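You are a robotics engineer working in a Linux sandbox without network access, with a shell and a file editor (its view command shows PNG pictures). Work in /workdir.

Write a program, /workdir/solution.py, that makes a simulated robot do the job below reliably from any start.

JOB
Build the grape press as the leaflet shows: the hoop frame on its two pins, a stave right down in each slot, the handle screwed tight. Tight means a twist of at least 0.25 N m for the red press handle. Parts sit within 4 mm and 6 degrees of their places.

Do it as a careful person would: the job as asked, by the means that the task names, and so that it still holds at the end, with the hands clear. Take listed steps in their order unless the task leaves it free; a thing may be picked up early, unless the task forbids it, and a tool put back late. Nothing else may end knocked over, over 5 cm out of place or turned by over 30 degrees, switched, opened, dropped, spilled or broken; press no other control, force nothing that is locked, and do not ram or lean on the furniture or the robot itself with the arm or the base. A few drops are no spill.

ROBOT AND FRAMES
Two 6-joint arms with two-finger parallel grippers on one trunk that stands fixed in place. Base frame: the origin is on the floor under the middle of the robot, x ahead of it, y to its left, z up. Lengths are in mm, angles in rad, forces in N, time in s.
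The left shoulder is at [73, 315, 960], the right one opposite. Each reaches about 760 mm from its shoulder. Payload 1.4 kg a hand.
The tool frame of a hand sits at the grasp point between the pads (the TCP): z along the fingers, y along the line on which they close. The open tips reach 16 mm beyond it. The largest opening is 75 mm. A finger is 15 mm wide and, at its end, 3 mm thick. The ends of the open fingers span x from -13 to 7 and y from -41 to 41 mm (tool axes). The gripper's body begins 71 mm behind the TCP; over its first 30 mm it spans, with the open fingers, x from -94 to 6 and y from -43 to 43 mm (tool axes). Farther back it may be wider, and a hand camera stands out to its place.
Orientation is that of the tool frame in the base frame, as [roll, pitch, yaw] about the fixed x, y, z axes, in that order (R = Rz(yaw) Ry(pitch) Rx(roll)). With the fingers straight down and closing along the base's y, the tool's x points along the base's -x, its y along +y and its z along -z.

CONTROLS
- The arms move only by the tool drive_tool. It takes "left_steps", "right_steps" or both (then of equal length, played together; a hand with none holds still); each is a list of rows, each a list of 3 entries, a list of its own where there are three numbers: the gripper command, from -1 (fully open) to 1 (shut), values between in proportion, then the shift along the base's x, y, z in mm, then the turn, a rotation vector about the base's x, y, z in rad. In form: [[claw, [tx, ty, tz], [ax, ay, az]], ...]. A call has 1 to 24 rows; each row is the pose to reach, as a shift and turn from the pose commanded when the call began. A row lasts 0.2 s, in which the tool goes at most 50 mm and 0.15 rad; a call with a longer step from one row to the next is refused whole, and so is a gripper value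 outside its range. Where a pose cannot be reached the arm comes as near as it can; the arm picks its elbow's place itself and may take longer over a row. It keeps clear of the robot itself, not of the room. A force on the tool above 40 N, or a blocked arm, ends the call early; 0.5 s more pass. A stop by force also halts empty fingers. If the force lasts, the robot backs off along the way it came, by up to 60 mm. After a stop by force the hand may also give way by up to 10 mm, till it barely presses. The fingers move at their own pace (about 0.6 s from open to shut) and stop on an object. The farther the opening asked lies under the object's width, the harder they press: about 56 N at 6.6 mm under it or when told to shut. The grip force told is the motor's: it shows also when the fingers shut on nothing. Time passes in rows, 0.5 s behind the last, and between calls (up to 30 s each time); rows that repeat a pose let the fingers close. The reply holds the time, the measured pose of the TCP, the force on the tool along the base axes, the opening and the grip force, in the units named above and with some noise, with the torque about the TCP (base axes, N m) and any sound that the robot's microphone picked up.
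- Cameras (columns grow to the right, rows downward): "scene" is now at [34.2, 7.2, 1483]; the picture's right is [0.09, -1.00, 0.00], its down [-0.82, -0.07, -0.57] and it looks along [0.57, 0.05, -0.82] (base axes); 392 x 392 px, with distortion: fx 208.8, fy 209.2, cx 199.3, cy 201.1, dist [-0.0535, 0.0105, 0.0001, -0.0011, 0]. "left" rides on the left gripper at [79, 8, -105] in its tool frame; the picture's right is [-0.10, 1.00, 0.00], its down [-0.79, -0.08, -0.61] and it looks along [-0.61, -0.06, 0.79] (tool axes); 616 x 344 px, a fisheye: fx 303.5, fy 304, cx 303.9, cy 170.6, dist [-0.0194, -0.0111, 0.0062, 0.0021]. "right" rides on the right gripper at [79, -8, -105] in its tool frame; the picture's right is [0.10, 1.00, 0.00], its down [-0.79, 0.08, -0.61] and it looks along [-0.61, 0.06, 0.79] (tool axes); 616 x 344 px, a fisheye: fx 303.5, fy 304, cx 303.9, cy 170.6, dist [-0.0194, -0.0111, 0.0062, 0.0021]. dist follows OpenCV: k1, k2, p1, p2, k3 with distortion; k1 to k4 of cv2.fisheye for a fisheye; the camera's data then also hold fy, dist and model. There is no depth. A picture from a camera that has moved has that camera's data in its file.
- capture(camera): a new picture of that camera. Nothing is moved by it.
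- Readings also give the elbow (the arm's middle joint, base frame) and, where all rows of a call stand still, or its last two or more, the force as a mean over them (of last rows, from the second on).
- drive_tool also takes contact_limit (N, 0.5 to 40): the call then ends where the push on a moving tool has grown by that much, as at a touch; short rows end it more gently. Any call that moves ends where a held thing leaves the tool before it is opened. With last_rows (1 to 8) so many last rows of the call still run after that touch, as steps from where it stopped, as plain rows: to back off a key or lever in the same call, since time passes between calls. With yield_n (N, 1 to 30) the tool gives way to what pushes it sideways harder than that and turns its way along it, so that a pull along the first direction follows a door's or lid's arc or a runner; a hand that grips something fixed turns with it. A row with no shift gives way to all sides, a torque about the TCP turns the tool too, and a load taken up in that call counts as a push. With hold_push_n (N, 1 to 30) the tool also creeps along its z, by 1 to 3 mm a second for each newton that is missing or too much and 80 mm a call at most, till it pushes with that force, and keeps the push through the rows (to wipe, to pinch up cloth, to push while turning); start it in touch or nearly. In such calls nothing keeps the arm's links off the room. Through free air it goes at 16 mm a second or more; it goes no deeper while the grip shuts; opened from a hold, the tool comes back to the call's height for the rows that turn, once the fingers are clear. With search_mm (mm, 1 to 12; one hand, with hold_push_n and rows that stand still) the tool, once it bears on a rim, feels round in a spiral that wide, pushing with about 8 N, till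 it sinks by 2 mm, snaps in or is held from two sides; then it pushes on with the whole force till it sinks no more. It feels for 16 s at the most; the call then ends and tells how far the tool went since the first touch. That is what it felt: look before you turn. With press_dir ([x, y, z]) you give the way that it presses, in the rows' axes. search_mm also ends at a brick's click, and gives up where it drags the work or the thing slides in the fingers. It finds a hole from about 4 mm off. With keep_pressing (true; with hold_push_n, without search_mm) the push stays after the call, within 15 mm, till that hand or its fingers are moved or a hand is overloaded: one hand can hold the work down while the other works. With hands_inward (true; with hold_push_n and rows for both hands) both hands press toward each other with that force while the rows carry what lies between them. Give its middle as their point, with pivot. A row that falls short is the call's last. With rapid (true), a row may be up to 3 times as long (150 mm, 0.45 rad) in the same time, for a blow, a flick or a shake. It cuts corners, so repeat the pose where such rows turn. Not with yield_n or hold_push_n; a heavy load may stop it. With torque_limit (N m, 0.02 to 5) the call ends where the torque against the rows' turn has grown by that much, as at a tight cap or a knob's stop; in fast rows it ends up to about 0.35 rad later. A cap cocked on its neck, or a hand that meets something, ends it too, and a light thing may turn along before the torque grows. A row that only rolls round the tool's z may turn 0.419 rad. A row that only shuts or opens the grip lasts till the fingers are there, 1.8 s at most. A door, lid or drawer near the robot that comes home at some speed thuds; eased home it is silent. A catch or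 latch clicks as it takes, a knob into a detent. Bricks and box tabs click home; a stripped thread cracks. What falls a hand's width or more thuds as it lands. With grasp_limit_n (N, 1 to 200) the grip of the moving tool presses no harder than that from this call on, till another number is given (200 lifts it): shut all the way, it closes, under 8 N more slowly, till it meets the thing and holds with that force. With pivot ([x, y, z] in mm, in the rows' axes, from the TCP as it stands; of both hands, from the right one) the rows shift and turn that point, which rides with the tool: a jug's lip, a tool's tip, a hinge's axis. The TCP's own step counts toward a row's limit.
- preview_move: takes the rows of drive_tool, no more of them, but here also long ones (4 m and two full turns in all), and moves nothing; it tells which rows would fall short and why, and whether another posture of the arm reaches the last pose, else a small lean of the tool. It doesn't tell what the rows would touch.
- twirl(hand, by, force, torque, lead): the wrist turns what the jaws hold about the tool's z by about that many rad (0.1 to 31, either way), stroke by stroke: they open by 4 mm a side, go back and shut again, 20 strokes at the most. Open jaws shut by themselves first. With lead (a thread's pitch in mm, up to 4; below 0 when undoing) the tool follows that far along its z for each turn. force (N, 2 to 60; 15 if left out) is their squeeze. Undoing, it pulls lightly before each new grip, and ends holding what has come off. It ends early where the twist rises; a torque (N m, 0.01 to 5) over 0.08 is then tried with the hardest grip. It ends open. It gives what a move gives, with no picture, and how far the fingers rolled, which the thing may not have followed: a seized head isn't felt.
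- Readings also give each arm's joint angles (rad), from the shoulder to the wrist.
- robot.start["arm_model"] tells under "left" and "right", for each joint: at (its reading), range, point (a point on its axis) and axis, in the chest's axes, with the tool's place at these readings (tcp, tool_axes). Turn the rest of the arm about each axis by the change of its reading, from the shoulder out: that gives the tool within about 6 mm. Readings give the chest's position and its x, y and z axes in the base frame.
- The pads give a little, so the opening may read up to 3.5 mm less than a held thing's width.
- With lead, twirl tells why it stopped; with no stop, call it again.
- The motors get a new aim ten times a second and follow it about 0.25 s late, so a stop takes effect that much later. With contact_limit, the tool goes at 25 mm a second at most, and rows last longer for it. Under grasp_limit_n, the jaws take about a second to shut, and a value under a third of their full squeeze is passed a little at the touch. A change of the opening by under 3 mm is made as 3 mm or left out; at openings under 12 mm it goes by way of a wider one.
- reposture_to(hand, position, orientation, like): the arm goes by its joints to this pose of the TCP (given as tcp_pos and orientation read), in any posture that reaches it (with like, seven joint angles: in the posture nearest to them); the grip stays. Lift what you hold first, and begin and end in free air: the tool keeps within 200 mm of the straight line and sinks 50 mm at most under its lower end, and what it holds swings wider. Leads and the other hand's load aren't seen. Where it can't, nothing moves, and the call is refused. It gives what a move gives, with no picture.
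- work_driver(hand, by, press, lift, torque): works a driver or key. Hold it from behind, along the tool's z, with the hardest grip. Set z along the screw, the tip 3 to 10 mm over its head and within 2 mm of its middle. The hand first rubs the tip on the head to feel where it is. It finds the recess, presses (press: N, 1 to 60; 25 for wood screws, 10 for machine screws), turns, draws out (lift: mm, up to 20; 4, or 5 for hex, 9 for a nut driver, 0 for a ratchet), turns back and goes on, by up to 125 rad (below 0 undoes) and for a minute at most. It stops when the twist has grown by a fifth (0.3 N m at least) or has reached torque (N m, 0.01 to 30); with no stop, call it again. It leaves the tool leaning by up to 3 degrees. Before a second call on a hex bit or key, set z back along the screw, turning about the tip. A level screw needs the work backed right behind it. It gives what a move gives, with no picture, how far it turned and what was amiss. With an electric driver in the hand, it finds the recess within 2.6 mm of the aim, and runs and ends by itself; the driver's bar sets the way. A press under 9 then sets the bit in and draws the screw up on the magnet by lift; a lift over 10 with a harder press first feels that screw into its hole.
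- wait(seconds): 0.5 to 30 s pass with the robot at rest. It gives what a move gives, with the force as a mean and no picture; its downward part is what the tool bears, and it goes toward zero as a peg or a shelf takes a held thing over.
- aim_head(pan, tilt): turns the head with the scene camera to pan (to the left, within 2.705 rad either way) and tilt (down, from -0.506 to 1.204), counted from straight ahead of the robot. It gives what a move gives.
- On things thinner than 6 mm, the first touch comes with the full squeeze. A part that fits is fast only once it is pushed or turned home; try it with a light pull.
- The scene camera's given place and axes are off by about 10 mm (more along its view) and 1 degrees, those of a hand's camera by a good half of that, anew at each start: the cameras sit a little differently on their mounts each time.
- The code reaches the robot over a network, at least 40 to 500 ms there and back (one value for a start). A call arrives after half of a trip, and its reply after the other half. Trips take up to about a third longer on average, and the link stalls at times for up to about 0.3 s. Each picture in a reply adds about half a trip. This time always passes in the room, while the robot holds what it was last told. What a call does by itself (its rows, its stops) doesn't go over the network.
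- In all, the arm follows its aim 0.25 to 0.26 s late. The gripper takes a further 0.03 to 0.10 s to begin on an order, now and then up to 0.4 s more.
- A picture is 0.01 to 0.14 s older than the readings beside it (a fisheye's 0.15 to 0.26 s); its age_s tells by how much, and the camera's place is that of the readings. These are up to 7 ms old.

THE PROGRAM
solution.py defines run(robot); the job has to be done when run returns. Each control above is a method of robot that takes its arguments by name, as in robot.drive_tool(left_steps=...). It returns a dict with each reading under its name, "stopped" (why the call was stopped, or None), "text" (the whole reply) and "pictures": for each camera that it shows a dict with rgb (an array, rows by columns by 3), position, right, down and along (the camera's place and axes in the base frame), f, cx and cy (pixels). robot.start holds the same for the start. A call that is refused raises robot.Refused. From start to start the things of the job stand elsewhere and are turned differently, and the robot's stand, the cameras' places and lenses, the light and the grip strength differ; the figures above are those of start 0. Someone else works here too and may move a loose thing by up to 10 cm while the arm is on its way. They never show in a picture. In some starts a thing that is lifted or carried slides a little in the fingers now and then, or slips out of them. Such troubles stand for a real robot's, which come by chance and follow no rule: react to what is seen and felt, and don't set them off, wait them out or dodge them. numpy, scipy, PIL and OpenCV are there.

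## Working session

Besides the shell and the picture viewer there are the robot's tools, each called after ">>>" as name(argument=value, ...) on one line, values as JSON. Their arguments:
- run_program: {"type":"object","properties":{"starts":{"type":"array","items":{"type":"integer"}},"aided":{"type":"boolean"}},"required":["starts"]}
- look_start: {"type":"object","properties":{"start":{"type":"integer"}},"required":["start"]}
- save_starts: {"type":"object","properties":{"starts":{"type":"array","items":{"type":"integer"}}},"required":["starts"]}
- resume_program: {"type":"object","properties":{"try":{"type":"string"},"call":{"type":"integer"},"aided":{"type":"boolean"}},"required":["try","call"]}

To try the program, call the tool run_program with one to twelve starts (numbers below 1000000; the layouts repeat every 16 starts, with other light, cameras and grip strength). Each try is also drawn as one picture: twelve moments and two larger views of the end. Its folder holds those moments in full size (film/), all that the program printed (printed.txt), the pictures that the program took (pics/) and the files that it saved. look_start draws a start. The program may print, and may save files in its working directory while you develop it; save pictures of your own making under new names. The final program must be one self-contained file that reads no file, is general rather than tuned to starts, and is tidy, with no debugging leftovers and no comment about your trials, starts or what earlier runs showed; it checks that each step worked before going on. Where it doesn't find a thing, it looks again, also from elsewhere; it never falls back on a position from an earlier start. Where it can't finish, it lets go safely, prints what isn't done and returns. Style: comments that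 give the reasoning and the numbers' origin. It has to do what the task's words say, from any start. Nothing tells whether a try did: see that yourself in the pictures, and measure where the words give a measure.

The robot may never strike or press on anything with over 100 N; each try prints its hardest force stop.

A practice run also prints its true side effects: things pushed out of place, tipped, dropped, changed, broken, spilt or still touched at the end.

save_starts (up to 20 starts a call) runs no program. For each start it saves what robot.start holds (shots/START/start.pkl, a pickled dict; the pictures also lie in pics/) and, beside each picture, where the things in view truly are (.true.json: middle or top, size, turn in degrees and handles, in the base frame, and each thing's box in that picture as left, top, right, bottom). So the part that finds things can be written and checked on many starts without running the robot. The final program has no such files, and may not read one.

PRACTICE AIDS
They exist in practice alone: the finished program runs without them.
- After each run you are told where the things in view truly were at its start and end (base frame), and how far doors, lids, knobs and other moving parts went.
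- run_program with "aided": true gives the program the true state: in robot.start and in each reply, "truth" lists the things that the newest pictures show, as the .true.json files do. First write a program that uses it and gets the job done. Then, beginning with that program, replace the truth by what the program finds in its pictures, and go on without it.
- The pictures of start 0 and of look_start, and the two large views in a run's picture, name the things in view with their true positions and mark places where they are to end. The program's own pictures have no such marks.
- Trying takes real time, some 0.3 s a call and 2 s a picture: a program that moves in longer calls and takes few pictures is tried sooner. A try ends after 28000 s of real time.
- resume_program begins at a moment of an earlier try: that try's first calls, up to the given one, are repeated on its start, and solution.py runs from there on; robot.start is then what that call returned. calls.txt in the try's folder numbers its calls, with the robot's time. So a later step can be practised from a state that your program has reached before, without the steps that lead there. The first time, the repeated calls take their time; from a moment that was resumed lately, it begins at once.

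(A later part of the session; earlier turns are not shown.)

```bash
cd /workdir && ls && ls runs | tail -30 && wc -l src/*.py && cat dev/b.sh && cat dev/dr.sh
```

```text
dev
old
pics
runs
shots
solution.py
src
start0
041_start118
041_start119
041_start120
041_start121
041_start123
041_start125
041_start126
041_start127
042_start119
043_start119
044_start9
045_start129
045_start130
045_start131
045_start132
045_start134
045_start135
045_start137
045_start138
045_start139
045_start140
045_start145
045_start153
046_start130
047_start130
048_start130
049_start130
050_start131
051_start131
052_start131
   181 src/a_geom.py
   450 src/b_vision.py
   197 src/c_parts.py
   218 src/d_arm.py
   366 src/e_world.py
   161 src/f_plan.py
   477 src/g_hands.py
   353 src/h_job.py
  2403 total
#!/bin/bash
# dev build: dev/b.sh "args of dev_run" [extra code on stdin with -]
cd /workdir; { cat src/*.py dev/hooks.py | sed "s/^        if merits\[best\] < /        DEV['merits'] = '%.2f vs %.2f' % (merits[best], np.max(merits * others))\n&/"; [ "$2" = "-" ] && cat; echo "def run(robot): dev_run(robot, $1)"; } > solution.py; python -c "import ast;ast.parse(open('/workdir/solution.py').read())"
#!/bin/bash
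# dev/dr.sh N... : dry runs on two cores, summary only; details in /tmp/d1.txt /tmp/d2.txt
cd /workdir; A=(); B=(); i=0; for s in "$@"; do if ((i++ % 2)); then A+=($s); else B+=($s); fi; done
python dev/dry.py "${A[@]}" > /tmp/d1.txt 2>&1 & python dev/dry.py "${B[@]}" > /tmp/d2.txt 2>&1; wait
cat /tmp/d1.txt /tmp/d2.txt | sort -n | awk '{n=0;w=0;t=0; for(i=1;i<=NF;i++){if($i~/!!|LIMIT|Error/)n++; if($i~/NOW/)w++; if($i~/>T/)t++}; printf "%s:%s b%d nw%d r%d %s | ", $1,$2,n,w,t,$NF}'; echo
```

```bash
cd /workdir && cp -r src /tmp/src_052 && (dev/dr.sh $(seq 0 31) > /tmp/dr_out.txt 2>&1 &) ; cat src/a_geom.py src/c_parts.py
```

```text
"""Builds the grape press in the leaflet's order: strainer, round board, three blocks crosswise, hoop frame,
twelve staves, collar, handle.

The arms are soft and their readings are degrees off, so the cameras lead. Every picture is matched against
the known shapes of the parts, and one Kalman filter keeps both the parts' places and each arm's errors.
The same softness gives forces: a joint that is commanded beyond where it can go pushes in proportion.

Lengths are in mm, angles in rad, forces in N. The world frame is the robot's base frame. A part's own frame
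has its origin in the middle of its underside, z up. Sizes were measured in close pictures of the parts.
"""
import contextlib
import functools
import itertools
from collections import Counter, namedtuple

import cv2
import numpy as np
from scipy.linalg import block_diag
from scipy.spatial import ConvexHull
from scipy.spatial.transform import Rotation

# ----------------------------------------------------------------------------------------------
# Poses (4 x 4 matrices) and the arms' kinematics
# ----------------------------------------------------------------------------------------------

TABLE_Z = 740.0
UP = np.array([0.0, 0.0, 1.0])
DOWN = np.diag([-1.0, 1.0, -1.0])  # the tool's axes with the fingers straight down, closing along y


def unit(v):
    v = np.asarray(v, float)
    return v / np.linalg.norm(v, axis=-1, keepdims=True)


def wrap(a, period=2 * np.pi):
    return (a + period / 2) % period - period / 2


def ramp(x, zero, one):
    return np.clip((x - zero) / (one - zero), 0.0, 1.0)


def rot_x(a):
    c, s = np.cos(a), np.sin(a)
    return np.array([[1, 0, 0], [0, c, -s], [0, s, c]])


def rot_y(a):
    c, s = np.cos(a), np.sin(a)
    return np.array([[c, 0, s], [0, 1, 0], [-s, 0, c]])


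def rot_z(a):
    c, s = np.cos(a), np.sin(a)
    return np.array([[c, -s, 0], [s, c, 0], [0, 0, 1]])


def expm(v):
    return cv2.Rodrigues(np.array(v, float))[0]


def logm(R):
    return Rotation.from_matrix(R).as_rotvec()


def pose(R, p):
    T = np.eye(4)
    T[:3, :3], T[:3, 3] = R, p
    return T


def upright(x, y, z, yaw=0.0):
    return pose(rot_z(yaw), [x, y, z])


def spun(T, yaw):
    return T @ upright(0.0, 0.0, 0.0, yaw)


def inv(T):
    return pose(T[:3, :3].T, -T[:3, :3].T @ T[:3, 3])


def apply(T, P):
    return np.asarray(P, float) @ T[:3, :3].T + T[:3, 3]


def shifted(T, by):
    return pose(T[:3, :3], T[:3, 3] + by)


def moved(T, step):
    """T shifted by step[:3] and turned about its own origin by step[3:] (world axes)."""
    return pose(expm(step[3:]) @ T[:3, :3], T[:3, 3] + step[:3])


def step_between(A, B):
    """The step that moves A to B."""
    return np.r_[B[:3, 3] - A[:3, 3], logm(B[:3, :3] @ A[:3, :3].T)]


def bearing(v):
    return np.arctan2(v[1], v[0])


def toward(angle):
    return np.array([np.cos(angle), np.sin(angle), 0.0])


def hull(points):
    xy = np.asarray(points)[..., :2].reshape(-1, 2)
    return xy[ConvexHull(xy).vertices]


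def depth_in(points, at):
    """How far the places at lie inside the points' hull, seen from above; below 0 outside."""
    corners = hull(points)
    sides, to = np.roll(corners, -1, 0) - corners, np.asarray(at)[..., None, :2] - corners
    inward = np.min((to[..., 1] * sides[:, 0] - to[..., 0] * sides[:, 1]) / np.linalg.norm(sides, axis=1), -1)
    along = np.clip(np.sum(to * sides, -1) / np.sum(sides ** 2, 1), 0.0, 1.0)
    return np.where(inward > 0.0, inward, -np.linalg.norm(to - along[..., None] * sides, axis=-1).min(-1))


def tool_axes(heading, tilt):
    """Fingers that lean from straight down by tilt, tips toward the heading, and close level across it.

    The camera is then behind and under them."""
    return rot_z(heading) @ rot_y(-tilt) @ DOWN


# The links, from robot.start["arm_model"]. The joints are: azimuth, shoulder, elbow, wrist pitch, wrist yaw, roll.
ARM_AXIS = {'left': np.array([60.0, 300.0, 0.0]), 'right': np.array([60.0, -300.0, 0.0])}
SHOULDER = np.array([20.0, 0.0, 960.0])  # from the foot of the arm's upright axis
UPPER_ARM, FOREARM, FOREARM_BEND = 264.0, np.hypot(245.0, 60.0), np.arctan2(60.0, 245.0)
WRIST_LINK = 74.0
WRIST = np.array([-44.0, 0.0, -166.3])  # where the last two axes meet, in the tool frame
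LOWEST = np.array([-2.5, -1.5, FOREARM_BEND + 0.32, -1.53, -1.53, -2.05])  # the elbow keeps 7 mm of reach in hand
HIGHEST = np.array([2.5, 2.0, 3.0, 1.53, 1.53, 2.05])
RESERVE = np.array([0.03, 0.03, 0.13, 0.025, 0.025, 0.025])  # by how much a command may lie beyond these


def links(side, q):
    """The elbow's and the wrist pitch joint's places, and the tool's pose."""
    azimuth, shoulder, elbow, pitch, yaw, roll = q
    turn, lean = rot_z(azimuth), shoulder + elbow + pitch - np.pi
    first = SHOULDER + rot_y(shoulder)[:, 2] * UPPER_ARM
    second = first + rot_y(shoulder + elbow - FOREARM_BEND)[:, 2] * FOREARM
    third = second - rot_y(lean)[:, 2] * WRIST_LINK
    first, second, third = ARM_AXIS[side] + np.array([first, second, third]) @ turn.T
    R = turn @ rot_y(lean) @ rot_x(yaw) @ rot_z(roll) @ DOWN
    return first, second, pose(R, third - R @ WRIST)


def forward(side, q):
    return links(side, q)[2]


def joints_for(side, T):
    """The joint angles for a tool pose. Beyond reach, the elbow comes out straight."""
    wrist = apply(T, WRIST) - ARM_AXIS[side]
    azimuth = bearing(wrist)
    M = rot_z(-azimuth) @ T[:3, :3] @ DOWN
    lean, yaw, roll = np.arctan2(M[0, 2], M[2, 2]), -np.arcsin(np.clip(M[1, 2], -1, 1)), np.arctan2(M[1, 0], M[1, 1])
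    out = np.hypot(wrist[0], wrist[1]) + WRIST_LINK * np.sin(lean) - SHOULDER[0]
    up = wrist[2] + WRIST_LINK * np.cos(lean) - SHOULDER[2]
    bend = np.arccos(np.clip((out ** 2 + up ** 2 - UPPER_ARM ** 2 - FOREARM ** 2) / (2 * UPPER_ARM * FOREARM), -1, 1))
    shoulder = np.arctan2(out, up) - np.arctan2(FOREARM * np.sin(bend), UPPER_ARM + FOREARM * np.cos(bend))
    elbow = bend + FOREARM_BEND
    return np.array([azimuth, shoulder, elbow, lean + np.pi - shoulder - elbow, yaw, roll])


def leeway(q):
    """How far the nearest joint is from its limit."""
    return min(np.min(q - LOWEST), np.min(HIGHEST - q))


def slopes(function, x):
    """The steps of a pose per unit of each entry of x, as columns."""
    T = function(x)
    return np.array([step_between(T, function(x + 1e-4 * e)) for e in np.eye(len(x))]).T / 1e-4


# ----------------------------------------------------------------------------------------------
# The parts and the hand
# ----------------------------------------------------------------------------------------------

PAN_RADIUS, PAN_FLOOR, PAN_RIM = 112.0, 34.0, 47.0  # the base's frame has x along the pins and the spout at -y
SPOUT_GAP, SPOUT_SIDE = 0.17, 15.0  # the wall is open by this angle either side of the spout; its sides stand at this x
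SPINDLE_TOP, PIN_AT, PIN_TOP = 180.0, 91.6, 53.0
FRAME_INNER, FRAME_OUTER, FRAME_TOP, SLOT_AT = 60.0, 76.0, 84.0, 68.0  # a twelve-sided ring, a slot in each side
STAVE_WIDTH, STAVE_THICKNESS, STAVE_LENGTH = 26.0, 10.0, 115.0
HANDLE_HUB, HANDLE_ARM, HANDLE_ARM_Z = 15.6, 61.5, 16.0
POCKETS = [upright(42.0 * (i - 2.5), 52.0 * (j - 0.5), 5.0) for j in range(2) for i in range(6)]  # in the rack's frame
OPEN = 75.0
WEIGHTS = {'strainer': 1.0, 'board': 1.3, 'block': 0.4, 'frame': 4.0, 'stave': 0.2, 'collar': 1.4, 'handle': 1.2}


def rectangle(half_x, half_y, x=0.0, y=0.0):
    return np.array([[x - half_x, y - half_y], [x + half_x, y - half_y], [x + half_x, y + half_y], [x - half_x, y + half_y]])


def turned(outline, angle):
    return np.asarray(outline, float) @ rot_z(angle)[:2, :2].T


def yaws(step_deg, span_deg):
    return np.radians(np.arange(0.0, span_deg, step_deg))


def with_spout(shape):
    shape.prism(rectangle(SPOUT_SIDE + 1.5, 14.0, y=-122.0), 30.0, PAN_FLOOR, edges=False)
    shape.line([-SPOUT_SIDE - 1.5, -136.0, 30.0], [SPOUT_SIDE + 1.5, -136.0, 30.0])
    for side in (-1, 1):
        shape.prism(rectangle(1.5, 12.0, side * SPOUT_SIDE, -124.0), 30.0, PAN_RIM, edges=False)
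        corners = [[side * (SPOUT_SIDE + 1.5), y, z] for y, z in ((-112, 30), (-136, 30), (-136, PAN_RIM), (-112, PAN_RIM))]
        for a, b in zip(corners, corners[1:]):
            shape.line(a, b)
    return shape


def base_shape():
    shape, low = with_spout(Shape('red', (32.0, 45.0), yaws(10, 360))), 27.0
    start, end = -np.pi / 2 + SPOUT_GAP, 1.5 * np.pi - SPOUT_GAP
    for z in (low, PAN_RIM):
        shape.circle(PAN_RADIUS, z, start=start, end=end)
    shape.cone(PAN_RADIUS, low, PAN_RADIUS, PAN_RIM, rims=(False, False), hides=False)
    shape.cone(PAN_RADIUS, low, PAN_RADIUS, PAN_FLOOR, rims=(False, False))
    angles = np.linspace(start, end, 21)
    for a, b in zip(angles, angles[1:]):
        wall = [r * toward(t)[:2] for r in (PAN_RADIUS - 4.0, PAN_RADIUS) for t in (a, b)]
        shape.prism(wall, low, PAN_RIM, edges=False)
    for pin in ((-PIN_AT, 0.0), (PIN_AT, 0.0)):
        shape.cone(4.0, PAN_FLOOR, 4.0, PIN_TOP - 6.0, pin, rims=(False, True))
        shape.cone(4.0, PIN_TOP - 6.0, 0.5, PIN_TOP, pin, rims=(False, False))
    shape.cone(6.8, PAN_FLOOR, 6.8, SPINDLE_TOP - 7.0, rims=(True, False))
    shape.cone(6.8, SPINDLE_TOP - 7.0, 5.0, SPINDLE_TOP, rims=(False, True))
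    return shape


def frame_shape():
    shape = with_lugs(Shape('iron', (78.0,)))
    half = np.tan(np.pi / 12)
    for k, angle in enumerate(yaws(30, 360)):
        side = turned([[r, r * half * s] for r, s in ((FRAME_INNER, -1), (FRAME_OUTER, -1), (FRAME_OUTER, 1), (FRAME_INNER, 1))], angle)
        slot = turned([[62.2, -13.7], [62.2, 13.7]], angle)
        for low, high in ((0.0, 17.5), (66.0, FRAME_TOP)):
            shape.prism(side, low, high, edges=False)
            for z in (low, high):
                shape.line([*side[1], z], [*side[2], z])
                shape.line([*side[3], z], [*side[0], z])
            shape.line([*slot[0], high], [*slot[1], high])
        if k % 3 == 0:
            post = turned(rectangle(1.7, 6.0, FRAME_OUTER + 1.7), angle)
            shape.prism(post, 0.0, 81.0, edges=False)
            for corner in post[1:3]:
                shape.line([*corner, 17.5], [*corner, 66.0])
    return shape


def with_lugs(shape):
    for side in (-1, 1):
        shape.cone(11.1, 0.0, 11.1, 5.0, (side * PIN_AT, 0.0))
        shape.circle(4.3, 5.0, (side * PIN_AT, 0.0))
    return shape


def disc_shape(stuff, thickness, hub, height, hole):
    shape = Shape(stuff, (1.0, thickness - 1.0))
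    shape.cone(56.0, 0.0, 56.0, thickness, rims=(thickness > 5.0, True))
    shape.cone(hub, thickness, hub, height)
    shape.circle(hole, height)
    return shape


def block_shape():
    shape = Shape('wood', (2.0, 16.0), yaws(10, 180))
    shape.prism(rectangle(48.0, 17.0), 0.0, 18.0)
    shape.circle(7.7, 18.0)
    return shape


def collar_shape():
    shape = Shape('brass', (15.0, 3.0))
    shape.cone(20.0, 0.0, 15.6, 22.0)
    shape.circle(7.7, 22.0)
    return shape


def with_rods(shape):
    rod, ball = 5.5, 9.0
    for side in (-1, 1):
        root, neck, end = (np.array([side * r, 0.0, HANDLE_ARM_Z]) for r in (HANDLE_HUB, HANDLE_ARM - ball, HANDLE_ARM))
        shape.rounds.append((root, neck, rod, rod))
        shape.solid([p + rod * rot_x(a)[:, 1] for p in (root, end) for a in yaws(60, 360)])
        shape.balls.append((end, ball))
        shape.solid(end + 0.65 * ball * np.array(list(itertools.product((-1, 1), repeat=3))))
    return shape


def handle_shape():
    shape = with_rods(Shape('red', (HANDLE_ARM_Z, HANDLE_ARM_Z + 3.0), yaws(6, 180)))
    shape.cone(HANDLE_HUB, 0.0, HANDLE_HUB, 25.7)
    shape.circle(7.1, 25.7)
    return shape


def stave_shape():
    shape, bevel = Shape('wood'), 2.0
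    rings = [np.c_[rectangle(STAVE_WIDTH / 2 - inset, STAVE_THICKNESS / 2 - inset), np.full(4, z)]
             for inset, z in ((bevel, 0.0), (0.0, bevel), (0.0, STAVE_LENGTH - bevel), (bevel, STAVE_LENGTH))]
    shape.solid(np.concatenate(rings))
    for ring in rings:
        shape.loop(ring)
    for a, b in zip(rings[1], rings[2]):
        shape.line(a, b)
    return shape


def rack_shape():
    shape = Shape('iron', (5.0, 28.0), yaws(4, 180))
    shape.prism(rectangle(131.0, 45.3), 0.0, 30.0)
    return shape


def full_rack_shape():
    """The dark rack is best found by the block of staves that stand in it."""
    shape = Shape('wood', (105.0, 70.0), yaws(4, 180), crowded=True)
    shape.prism(rectangle(118.0, 31.0), 30.0, 120.0, edges=False)
    return shape


SHAPES = {'base': base_shape(), 'frame': frame_shape(), 'block': block_shape(), 'collar': collar_shape(),
          'strainer': disc_shape('steel', 3.4, 15.8, 22.0, 7.3), 'board': disc_shape('wood', 15.4, 20.0, 30.0, 7.7),
          'handle': handle_shape(), 'stave': stave_shape(), 'rack': rack_shape(), 'full rack': full_rack_shape(),
          # Most edges of the base, the frame and the handle fit at any yaw. These features tell the right one.
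          'base features': with_spout(Shape('red', turns=yaws(4, 360))), 'frame features': with_lugs(Shape('iron', turns=yaws(5, 180))),
          'handle features': with_rods(Shape('red', turns=yaws(6, 180))), 'block features': block_shape()}

# A finger in the tool frame: at each z, its thickness and the x of its back edge. Its front is at x = 7.
FINGER = np.array([[16.0, 2.3, -6.8], [-10.8, 7.1, -25.1], [-50.0, 22.3, -51.8], [-62.0, 22.3, -60.0]])
CAMERA = np.array([79.0, 0.0, -105.0])
PINCH = np.array([-1.5, 0.0, 8.0])  # the spot of the pads that takes things: near the tips, for the parts are low
TIPS = np.array([7.0, 0.0, 16.0])  # the corner that is lowest when the fingers lean


@functools.cache
def hand_shape(width):
    shape = Shape('black')
    for side in (-1, 1):
        inner = side * width / 2
        sections = [[[x, inner + side * t, z] for x in (7.0, back) for t in (0.0, thickness)] for z, thickness, back in FINGER]
        for a, b in zip(sections, sections[1:]):
            shape.solid(a + b)
            shape.line(a[1], b[1])
        tip = sections[0]
        shape.line(tip[0], tip[1])
        shape.line(tip[0], tip[2])
        shape.line(tip[2], [-41.6, inner, -35.0])
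    shape.prism(rectangle(52.0, 62.0, -43.0), -100.0, -60.0, edges=False)
    shape.prism(rectangle(48.0, 45.0, -44.0), -215.0, -100.0, edges=False)
    return shape


@functools.cache
def hand_spheres(width):
    """Rows of x, y, z and radius that wrap the hand, for keeping it clear of things."""
    rows = []
    for z in np.r_[16.0, np.arange(11.0, -70.0, -7.0)]:
        thickness, back = (np.interp(-z, -FINGER[:, 0], FINGER[:, k]) for k in (1, 2))
        rows += [[x, side * (width / 2 + t), z, 0.0] for x in np.linspace(7.0, back, int((7.0 - back) / 8.0) + 2)
                 for side in (-1, 1) for t in (0.0, thickness)]
    # The gripper's body as the task gives it, and somewhat wider farther back; the camera (a 30 mm cube) on its arm.
    for z, half in ((-69.0, 38.0), (-81.0, 40.0), (-93.0, 42.0), (-110.0, 44.0), (-130.0, 40.0)):
        rows += [[x, y, z, 8.0] for x in np.linspace(-86.0, -2.0, 9) for y in np.linspace(-half, half, 9)
                 if z > -70.0 or x in (-86.0, -2.0) or abs(y) == half]
    rows += [[86.0, y, -115.0, 23.0] for y in (-8.0, 8.0)] + [[x, 0.0, -135.0, 18.0] for x in (15.0, 35.0, 55.0)]
    return np.array(rows + [[*WRIST, 45.0]])
```

```bash
cd /workdir && cat src/d_arm.py src/f_plan.py
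```

```text
# ----------------------------------------------------------------------------------------------
# An arm: what its readings mean, and how to move it truly
# ----------------------------------------------------------------------------------------------

STIFFNESS = np.array([80e3, 80e3, 80e3, 10e3, 10e3, 10e3])  # N mm per rad of a joint's lag, from lag against force
# By how much friction holds each joint behind its command, turning backward and forward, as measured at rest.
LAGS = np.array([[-3.0, -13.0, -9.0, -1.0, -5.5, -5.0], [4.0, 11.5, 2.5, 4.5, 4.5, 3.0]]) * 1e-3
RUN_UP = np.array([10.0, 0.0, 0.0, 0.0, 9.0, 9.0]) * 1e-3  # more than the backlash of the joints that bear no weight
# An arm's errors, sized from comparing its readings with its camera: the six joints' zeros; the sag of three joints;
# two links' lengths and the sideways offset; a step at the tool; a step at the shoulder; and a rest that is local.
REST_ERROR = np.array([0.5, 0.5, 0.5, 2e-3, 2e-3, 2e-3])
ERROR_SIZE = np.r_[0.01, 0.02, 0.02, 0.055, 0.025, 0.035, 0.01, 0.01, 0.01, 3.0, 3.0, 3.0,
                   1.0, 1.0, 3.0, 6e-3, 6e-3, 1e-3, 12.0, 6.0, 7.0, 8e-3, 8e-3, 1e-3, REST_ERROR]
NO_WRENCH = np.zeros(6)


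class Setback(Exception):
    """A step did not work; it can be tried again."""


def wrench_of(force, lever=(0.0, 0.0, 0.0)):
    """The wrench of a force that acts lever away from the TCP."""
    return np.r_[force, np.cross(lever, force)]


def true_pose(side, q, errors):
    upper, fore, hand = np.sin(np.cumsum(q[1:4]) - [0.0, FOREARM_BEND, 0.0])
    q = q + errors[:6]
    q[1:4] += errors[6:9] * [0.6 * upper + 0.4 * fore, fore, hand]  # sag grows with the weight's lever
    elbow, wrist, T = links(side, q)
    shoulder = ARM_AXIS[side] + rot_z(q[0]) @ SHOULDER
    T[:3, 3] += errors[9:12] @ [(elbow - shoulder) / UPPER_ARM, (wrist - elbow) / FOREARM, toward(q[0] + np.pi / 2)]
    T = shifted(T @ moved(np.eye(4), errors[12:18]), -shoulder)
    return moved(shifted(moved(np.eye(4), errors[18:24]) @ T, shoulder), errors[24:])


class Arm(Placed):
    """T is the tool's true pose as far as it is known. Paths are lists of joint angles, one for each row."""

    def __init__(self, robot, side, on_reply):
        self.robot, self.side, self.on_reply = robot, side, on_reply
        self.axis, self.errors = ARM_AXIS[side], np.zeros(len(ERROR_SIZE))
        self.parent, self.step, self.lags, self.turned = None, np.zeros(6), LAGS.copy(), np.zeros(6)
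        self.load, self.claw, self.q = None, -1.0, None
        self.hand = Body('hand', hand_shape(OPEN), np.eye(4))
        self.hand.parent = self
        self.read(robot.start)
        self.forget()

    def read(self, reply):
        turn = Rotation.from_euler('xyz', reply[self.side + '_orientation']).as_matrix()
        self.q = joints_for(self.side, pose(turn, reply[self.side + '_tcp_pos']))
        self.posture, self.width = list(reply[self.side + '_joint angles']), reply[self.side + '_grip_width']
        self.local, self.hand.shape = self.pose_at(self.q), hand_shape(round(self.width * 2) / 2)

    def distance(self, points):
        """From the arm's upright axis."""
        return np.linalg.norm(np.asarray(points)[..., :2] - self.axis[:2], axis=-1)

    def pose_at(self, q):
        return true_pose(self.side, q, self.errors)

    def slopes(self):
        return slopes(lambda errors: true_pose(self.side, self.q, errors), self.errors)

    def correct(self, change):
        self.errors = self.errors + change
        self.local = self.pose_at(self.q)

    def solve(self, T, rounds=3):
        """The joint readings at which the tool truly has the pose T."""
        told = T
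        for _ in range(rounds):
            q = joints_for(self.side, told)
            told = T @ inv(self.pose_at(q)) @ forward(self.side, q)
        return joints_for(self.side, told)

    def forget(self):
        """Rows count from the pose last commanded, which is unknown at first, after a stop and after a push by force."""
        self.aim, self.led, self.commanded, self.in_step = self.q, self.q, forward(self.side, self.q), False

    def resync(self):
        """Makes the commanded pose known again, if need be: it becomes the present one, which also ends any push."""
        if not self.in_step:
            self.forget()
            turn = Rotation.from_matrix(self.commanded[:3, :3]).as_euler('xyz')
            with contextlib.suppress(self.robot.Refused):
                self.on_reply(self.robot.reposture_to(hand=self.side, position=self.commanded[:3, 3].tolist(),
                                                      orientation=turn.tolist(), like=self.posture))
                self.in_step = True

    def drive(self, steps, **options):
        """Plays rows of shift and turn with the present grip."""
        rows = [[self.claw, step[:3].tolist(), step[3:].tolist()] for step in steps]
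        try:
            reply = self.robot.drive_tool(**{self.side + '_steps': rows}, **options)
        except self.robot.Refused as refusal:
            raise Setback(f'a move of the {self.side} arm was refused: {refusal}') from refusal
        self.on_reply(reply)
        # A row that falls short also ends the call; only the text tells of that.
        trouble = reply['stopped'] or next((line for line in reply['text'].splitlines() if 'out of reach' in line), None)
        if trouble or options:
            self.forget()
        if trouble:
            raise Setback(trouble)

    def send(self, poses):
        """Plays commanded poses, with more rows between them where a step would be too long."""
        rows, last = [], self.commanded
        for T in poses:
            step = step_between(last, T)
            n = int(max(np.linalg.norm(step[:3]) / 48.0, np.linalg.norm(step[3:]) / 0.145)) + 1
            rows += [moved(last, step * (k + 1) / n) for k in range(n)]
            last = T
        for part in np.array_split(np.array(rows), (len(rows) + 23) // 24):
            self.drive([step_between(self.commanded, T) for T in part])
            self.commanded = part[-1]

    def lead(self, q, wrench):
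        """How far the joints' commands must lead for the tool to exert the wrench and bear its load."""
        if self.load is not None:
            lever = self.pose_at(q)[:3, :3] @ apply(self.load.local, self.load.shape.box.mean(0))
            wrench = wrench + wrench_of(WEIGHTS[self.load.kind] * UP, lever)
        return slopes(lambda angles: forward(self.side, angles), q).T @ wrench / STIFFNESS if wrench.any() else 0.0

    def follow(self, path, wrench=NO_WRENCH, hold=1):
        """Goes along the path, each joint led by its lag. The wrench may be one for each row."""
        poses = []
        for q, exerted in zip(path, np.broadcast_to(wrench, (len(path), 6))):
            led = q + self.lead(q, exerted)
            change, self.aim, self.led = led - self.led, q, led
            back = (change * self.turned < 0.0) & (np.abs(change) > 6e-4)
            self.turned = np.where(back, change, self.turned + np.copysign(change, self.turned))  # since it last reversed
            lag = np.where(self.turned < 0.0, *self.lags)
            lag[1] *= 0.1 + 0.9 * self.distance(forward(self.side, q)[:3, 3]) / 480.0  # grows with the load
            poses.append(forward(self.side, np.clip(led + lag, LOWEST - RESERVE, HIGHEST + RESERVE)))
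        self.send(poses + poses[-1:] * hold)

    def learn_lags(self):
        """To be called at rest in free air. The joints stick and slip, so one miss counts only in part."""
        ran = np.abs(self.turned) > np.where(RUN_UP > 0.0, 0.005, 0.05)
        miss = self.aim - self.q
        miss[1:4] -= miss[2] * np.array([-0.5, 1.0, -0.5])  # noise in the readings, where it hardly moves the tool
        self.lags[(self.turned >= 0.0).astype(int), np.arange(6)] += 0.25 * ran * np.clip(miss, -0.006, 0.006)
        self.lags = np.clip(self.lags, LAGS - 0.005, LAGS + 0.005)

    def insist(self, most=3.0):
        """Brings the tool to the height aimed at, against a sticking shoulder or with up to most N on what is under it."""
        force, give = 0.0, np.sum(slopes(lambda q: forward(self.side, q), self.aim)[2] ** 2 / STIFFNESS)  # mm a newton
        while abs(self.shortfall()[2]) > 1.8 and abs(force) < most:
            force += np.sign(force or self.shortfall()[2]) * np.clip(abs(self.shortfall()[2]) / give, 0.6, most - abs(force) + 0.01)
            self.follow([self.aim], wrench_of(force * UP), hold=0)
            if force * self.shortfall()[2] < 0.0:
                break

    def shortfall(self):
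        return self.pose_at(self.aim)[:3, 3] - self.at

    def line(self, T, pace):
        """The path straight from the pose aimed at to T, at up to pace mm a row."""
        start = self.pose_at(self.aim)
        step = step_between(start, T)
        n = int(max(np.linalg.norm(step[:3]), 300.0 * np.linalg.norm(step[3:])) / pace) + 1
        return [self.solve(moved(start, step * (k + 1) / n)) for k in range(n)]

    def slide(self, by, pace=12.0, insist=0.0):
        """Shifts the tool straight; returns by how much it falls short, as a vector."""
        self.follow(self.line(shifted(self.pose_at(self.aim), by), pace))
        self.insist(insist)
        return self.shortfall()

    def swing(self, point, turn):
        """Turns the tool about the upright through the point."""
        about = upright(*point)
        self.follow(self.line(spun(about, turn) @ inv(about) @ self.pose_at(self.aim), 7.0))

    def wiggle(self, point):
        """Swings to and fro till what has jammed under the tool sinks."""
        for turn in (0.045, -0.09, 0.045):
            if self.shortfall()[2] < -8.0:
                self.swing(point, turn)
        return self.shortfall()

    def settle(self, T, path=(), rounds=5):
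        """Comes to rest at T in free air, ready to go straight down from there.

        The three sideways joints always come from the same side, so their backlash repeats. Sinking leaves
        them as they are, so the run-up is repeated till they stand right."""
        q = self.solve(T)
        for tries in range(rounds):
            if tries == 3:  # a miss that lasts may lie in the commanded pose
                self.in_step = False
                self.resync()
            self.follow([*path] + [q - share * RUN_UP for share in (1.0, 1.0, 0.6, 0.3, 0.0)])
            if np.linalg.norm((T[:3, 3] - self.at) / [12.0, 12.0, 30.0]) > 1.0:  # more than friction and sag explain
                self.in_step = False
                raise Setback(f'the {self.side} arm did not get to its place')
            self.learn_lags()
            path, miss = (), step_between(self.pose_at(np.where(RUN_UP > 0.0, self.q, q)), T)
            if np.linalg.norm(miss[:3]) < 0.8 and np.linalg.norm(miss[3:]) < 0.006:
                break
        if self.shortfall()[2] > 3.0:
            self.insist()

    def rise(self, height):
        """Goes straight up by the height, or as far as the joints allow."""
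        path = self.line(shifted(self.pose_at(self.aim), height * UP), 15.0)
        self.follow([self.aim, *itertools.takewhile(lambda q: leeway(q) > min(leeway(self.aim) - 0.01, 0.02), path)])

    def aim_grip(self, width):
        """Sets the opening for the rows to come; 0 holds with the full force."""
        self.claw = float(np.clip(1.0 - 2.0 * width / OPEN, -1.0, 1.0))

    def open_to(self, width):
        self.aim_grip(width)
        self.send([self.commanded] * 2)


# ----------------------------------------------------------------------------------------------
# Choosing a grip
# ----------------------------------------------------------------------------------------------

# A way to hold a part: the fingers' heading and the pinched spot in the part's frame, the height of the
# fingertips' lowest corner, the part's width there, and the opening with which to come and go.
Hold = namedtuple('Hold', 'heading x y tips width opening')
HOLDS = {'strainer': [Hold(0.0, 0.0, 0.0, 7.0, 31.6, 50.0)],
         'board': [Hold(0.0, 0.0, 0.0, 18.5, 40.0, 58.0)],
         'block': [Hold(0.0, x, 0.0, 5.0, 34.0, 48.0) for x in (0.0, -24.0)],
         'collar': [Hold(0.0, 0.0, 0.0, 8.0, 36.8, 56.0)],
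         'handle': [Hold(heading, 0.0, 0.0, 7.0, 31.0, 47.0) for heading in (0.0, -0.45, 0.45)],
         'stave': [Hold(0.0, 0.0, 0.0, 98.0, STAVE_THICKNESS, 20.0), Hold(np.pi / 2, 0.0, 0.0, 98.0, STAVE_WIDTH, 35.0)],
         # The frame is taken by a side of its upper hoop; but not where a post thickens it, nor so that the inner
         # finger's back would come down on the top block.
         'frame': [Hold(heading, *(SLOT_AT * toward(angle)[:2]), 63.0, 16.0, 28.0)
                   for angle, heading in np.radians([(30, -60), (60, -30), (60, 150), (120, 30), (120, 210), (150, 240)])]}
# The base is only slid, by a side of its spout or by its wall.
WALLS = ([Hold(np.pi / 2, side * SPOUT_SIDE, -126.0, PAN_FLOOR + 3.0, 3.0, 18.0) for side in (-1, 1)]
         + [Hold(angle + way * np.pi / 2, *((PAN_RADIUS - 2.0) * toward(angle)[:2]), PAN_FLOOR + 3.0, 4.0, 20.0)
            for angle in np.radians(np.arange(-70, 251, 10)) for way in (-1, 1)])
ANY_WAY, BOTH_WAYS = yaws(12, 360), yaws(180, 360)
ALIKE = {'strainer': ANY_WAY, 'board': ANY_WAY, 'collar': ANY_WAY,  # the turns that leave a part looking the same
         'block': BOTH_WAYS, 'handle': BOTH_WAYS, 'stave': BOTH_WAYS, 'frame': BOTH_WAYS}
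# For dragging a part: the radius and the height of its flat top, and those of its hub.
PLATES = {'strainer': (56.0, 3.4), 'board': (56.0, 15.4)}
HUBS = {'strainer': (15.8, 22.0), 'board': (20.0, 30.0), 'collar': (15.6, 22.0), 'handle': (HANDLE_HUB, 25.7)}
TILTS = np.radians([0, 10, 18, 25, 31, 37, 42, 47, 52, 57, 62, 67])
# Leaning fingers reach farther, but their camera sees less of what is under them. A little lean is best; after
# two setbacks in a row others are preferred, so that a grip that fails isn't repeated for ever.
LEANS = (0.2, 0.2, -0.2, 0.5, 0.0, 0.35)

# A part's place: its pose on a parent (None for the table); the height over it at which the part is still in
# free air; the greatest height from which it may be let go; the turns that are equally right; and by how much
# the fingers may open there.
Place = namedtuple('Place', 'parent local entry slack turns play', defaults=[OPEN])
Grip = namedtuple('Grip', 'arm hold G turn place_turn')  # G is the tool's pose in the part's frame


def pose_of(place):
    return place.local if place.parent is None else place.parent.T @ place.local


def pockets(rack):
    return [Place(rack, pocket, 34.0, 0.0, BOTH_WAYS) for pocket in POCKETS]


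def slots(base):
    return [Place(base, upright(*(SLOT_AT * toward(angle))[:2], PAN_FLOOR, angle + np.pi / 2), FRAME_TOP + 9.0, 36.0, BOTH_WAYS)
            for angle in yaws(30, 360)]


def tool_on(hold, tilt, sideways=0.0):
    R = rot_z(hold.heading) @ rot_x(sideways) @ tool_axes(0.0, tilt)
    return pose(R, [hold.x, hold.y, hold.tips - (R @ (TIPS - PINCH))[2]] - R @ PINCH)


def tips_at(point, heading, tilt, roll=0.0):
    R = tool_axes(heading, tilt) @ rot_z(roll)
    return pose(R, point - R @ (TIPS * [np.cos(roll), 1.0, 1.0]))


def awkwardness(arm, poses):
    """How badly the worst of the poses suits the arm; infinite if one is out of reach."""
    worst = 0.0
    for T in poses:
        if leeway(joints_for(arm.side, T)) < -0.25:
            return np.inf
        q = arm.solve(T, 2)
        if leeway(q) < 0.02:
            return np.inf
        worst = max(worst, 1.2 * ramp(leeway(q), 0.4, 0.0) ** 2 + 0.25 * q[4] ** 2 + 0.08 * q[5] ** 2)
    return worst


def best_turn(room, T, turns, G, lifts, opening):
    """Of the equivalent turns, the one at which the hand does best at all the lifts over the pose: (cost, turn)."""
    options = []
    for turn in turns:
        poses = [shifted(spun(T, turn) @ G, lift * UP) for lift in lifts]
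        options.append((awkwardness(room.arm, poses), turn, poses))
    best = (np.inf, 0.0)
    for cost, turn, poses in sorted(options, key=lambda option: option[0]):
        if cost < best[0]:
            gap = min(room.gap(T, opening) for T in poses)
            if gap > 1.0:
                best = min(best, (cost + 0.8 * ramp(gap, 6.0, 1.0), turn))
    return best


def choose_grip(world, arms, part, place, where=None):
    """The best Grip for taking the part (at where, if not where it is) and for putting it in its place; or None.
    Without a place, taking it is enough."""
    best, least = None, np.inf
    rise = [STAVE_LENGTH + 5.0] * (part.kind == 'stave')  # a stave must go straight up till it is over the others
    for arm in arms:
        room = Room(world, arm, ignore=[part, *world.arms])  # the other arm will have made way
        for tilt, hold in itertools.product(TILTS if rise else (*TILTS[:-2], *-TILTS[1:3]), HOLDS[part.kind]):
            G, cost = tool_on(hold, tilt), 1.5 * (tilt - world.lean) ** 2 + 0.01 * abs(hold.x) * (part.kind == 'block')
            turn = place_turn = 0.0
            if cost < least:
                more, turn = best_turn(room, part.T if where is None else where, ALIKE[part.kind], G, (0.0, 25.0, 55.0, *rise), hold.opening)
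                cost += more
            if cost < least and place is not None:
                lifts = (place.slack, (place.slack + place.entry) / 2, place.entry, *rise)
                more, place_turn = best_turn(room, pose_of(place), place.turns, G, lifts, hold.opening)
                cost += more
            if cost < least:
                best, least = Grip(arm, hold, G, turn, place_turn), cost
    return best


def choose_touch(world, options, width, ignore=()):
    """The best way to put the fingertips on something. Each option is a cost, the tool's pose at the touch, and
    the shift that it is to make from there. Returns the arm, the pose and the shift; or None."""
    best, least = None, np.inf
    for arm in world.arms:
        room = Room(world, arm, ignore=[*ignore, *world.arms])
        for cost, T, shift in sorted(options, key=lambda option: option[0]):
            poses = [T, shifted(T, 20.0 * UP), shifted(T, 45.0 * UP), shifted(T, shift / 2), shifted(T, shift)]
            cost += awkwardness(arm, poses) if cost < least else 0.0
            if cost < least:
                gap = min(room.gap(P, width) for P in poses[:3])
                if gap > 1.5 and cost + 0.8 * ramp(gap, 6.0, 1.5) < least:
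                    best, least = (arm, T, shift), cost + 0.8 * ramp(gap, 6.0, 1.5)
    return best


def drag_poses(part, outward, shift):
    """Poses of shut fingers, with their costs, from which they can draw a part along by the shift.

    Up to a tilt of 42 degrees their pads meet its top and hold there. Beyond that they slide, and must reach
    over an edge instead; with the hand rolled on its side they reach the farthest."""
    heading, spots, hooks = bearing(-shift), [], []
    if part.kind == 'block':
        # Drawn by one end, a block also swings into line with the arm.
        spots = [(0.04 * abs(y), apply(part.T, [x, y, 18.0])) for x in (-38.0, 38.0) for y in (-9.0, 0.0, 9.0)]
        across = abs(np.sin(heading - part.yaw))
        hooks = [apply(part.T, [x, 0.0, 12.0]) + (17.0 / across + 11.0) * toward(heading) for x in (-28.0, 28.0) if across > 0.87]
    else:
        hooks = [part.at + (HUBS[part.kind][0] + 11.0) * toward(heading) + (HUBS[part.kind][1] - 6.0) * UP]
    if part.kind in PLATES:
        radius, z = PLATES[part.kind]
        spots = [(cost, part.at - (radius - inset) * toward(outward) + z * UP) for cost, inset in ((0.0, 18.0), (0.3, 12.0), (0.7, 8.0))]
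    return ([(cost + 0.5 * tilt - 0.01 * (point - part.at) @ unit(shift), tips_at(point, outward + swing, tilt))
             for cost, point in spots for swing in (0.0, -0.35, 0.35) for tilt in TILTS[3:7]]
            + [(0.8 + tilt + abs(swing) - 0.01 * (point - part.at) @ toward(outward + np.pi), tips_at(point, heading + swing, tilt, roll))
               for point in hooks for swing in (0.0, -0.25, 0.25) for tilt in TILTS[4:] for roll in (0.0, -np.pi / 2, np.pi / 2)])


def in_the_way(world, body, shifts, margin=12.0):
    """For each other thing on the table, whether the body would come within the margin of it when slid by each of the shifts."""
    hits = {}
    for other in world.standing():
        if other is not body:
            touching = other.footprint()[:, None] - body.footprint()  # the shifts at which the two overlap
            gaps = -depth_in(touching, np.linspace(0.0, 1.0, 9)[:, None, None] * shifts)
            hits[other] = gaps.min(0) < min(margin, gaps[0, 0] - 0.5)
    return hits
```

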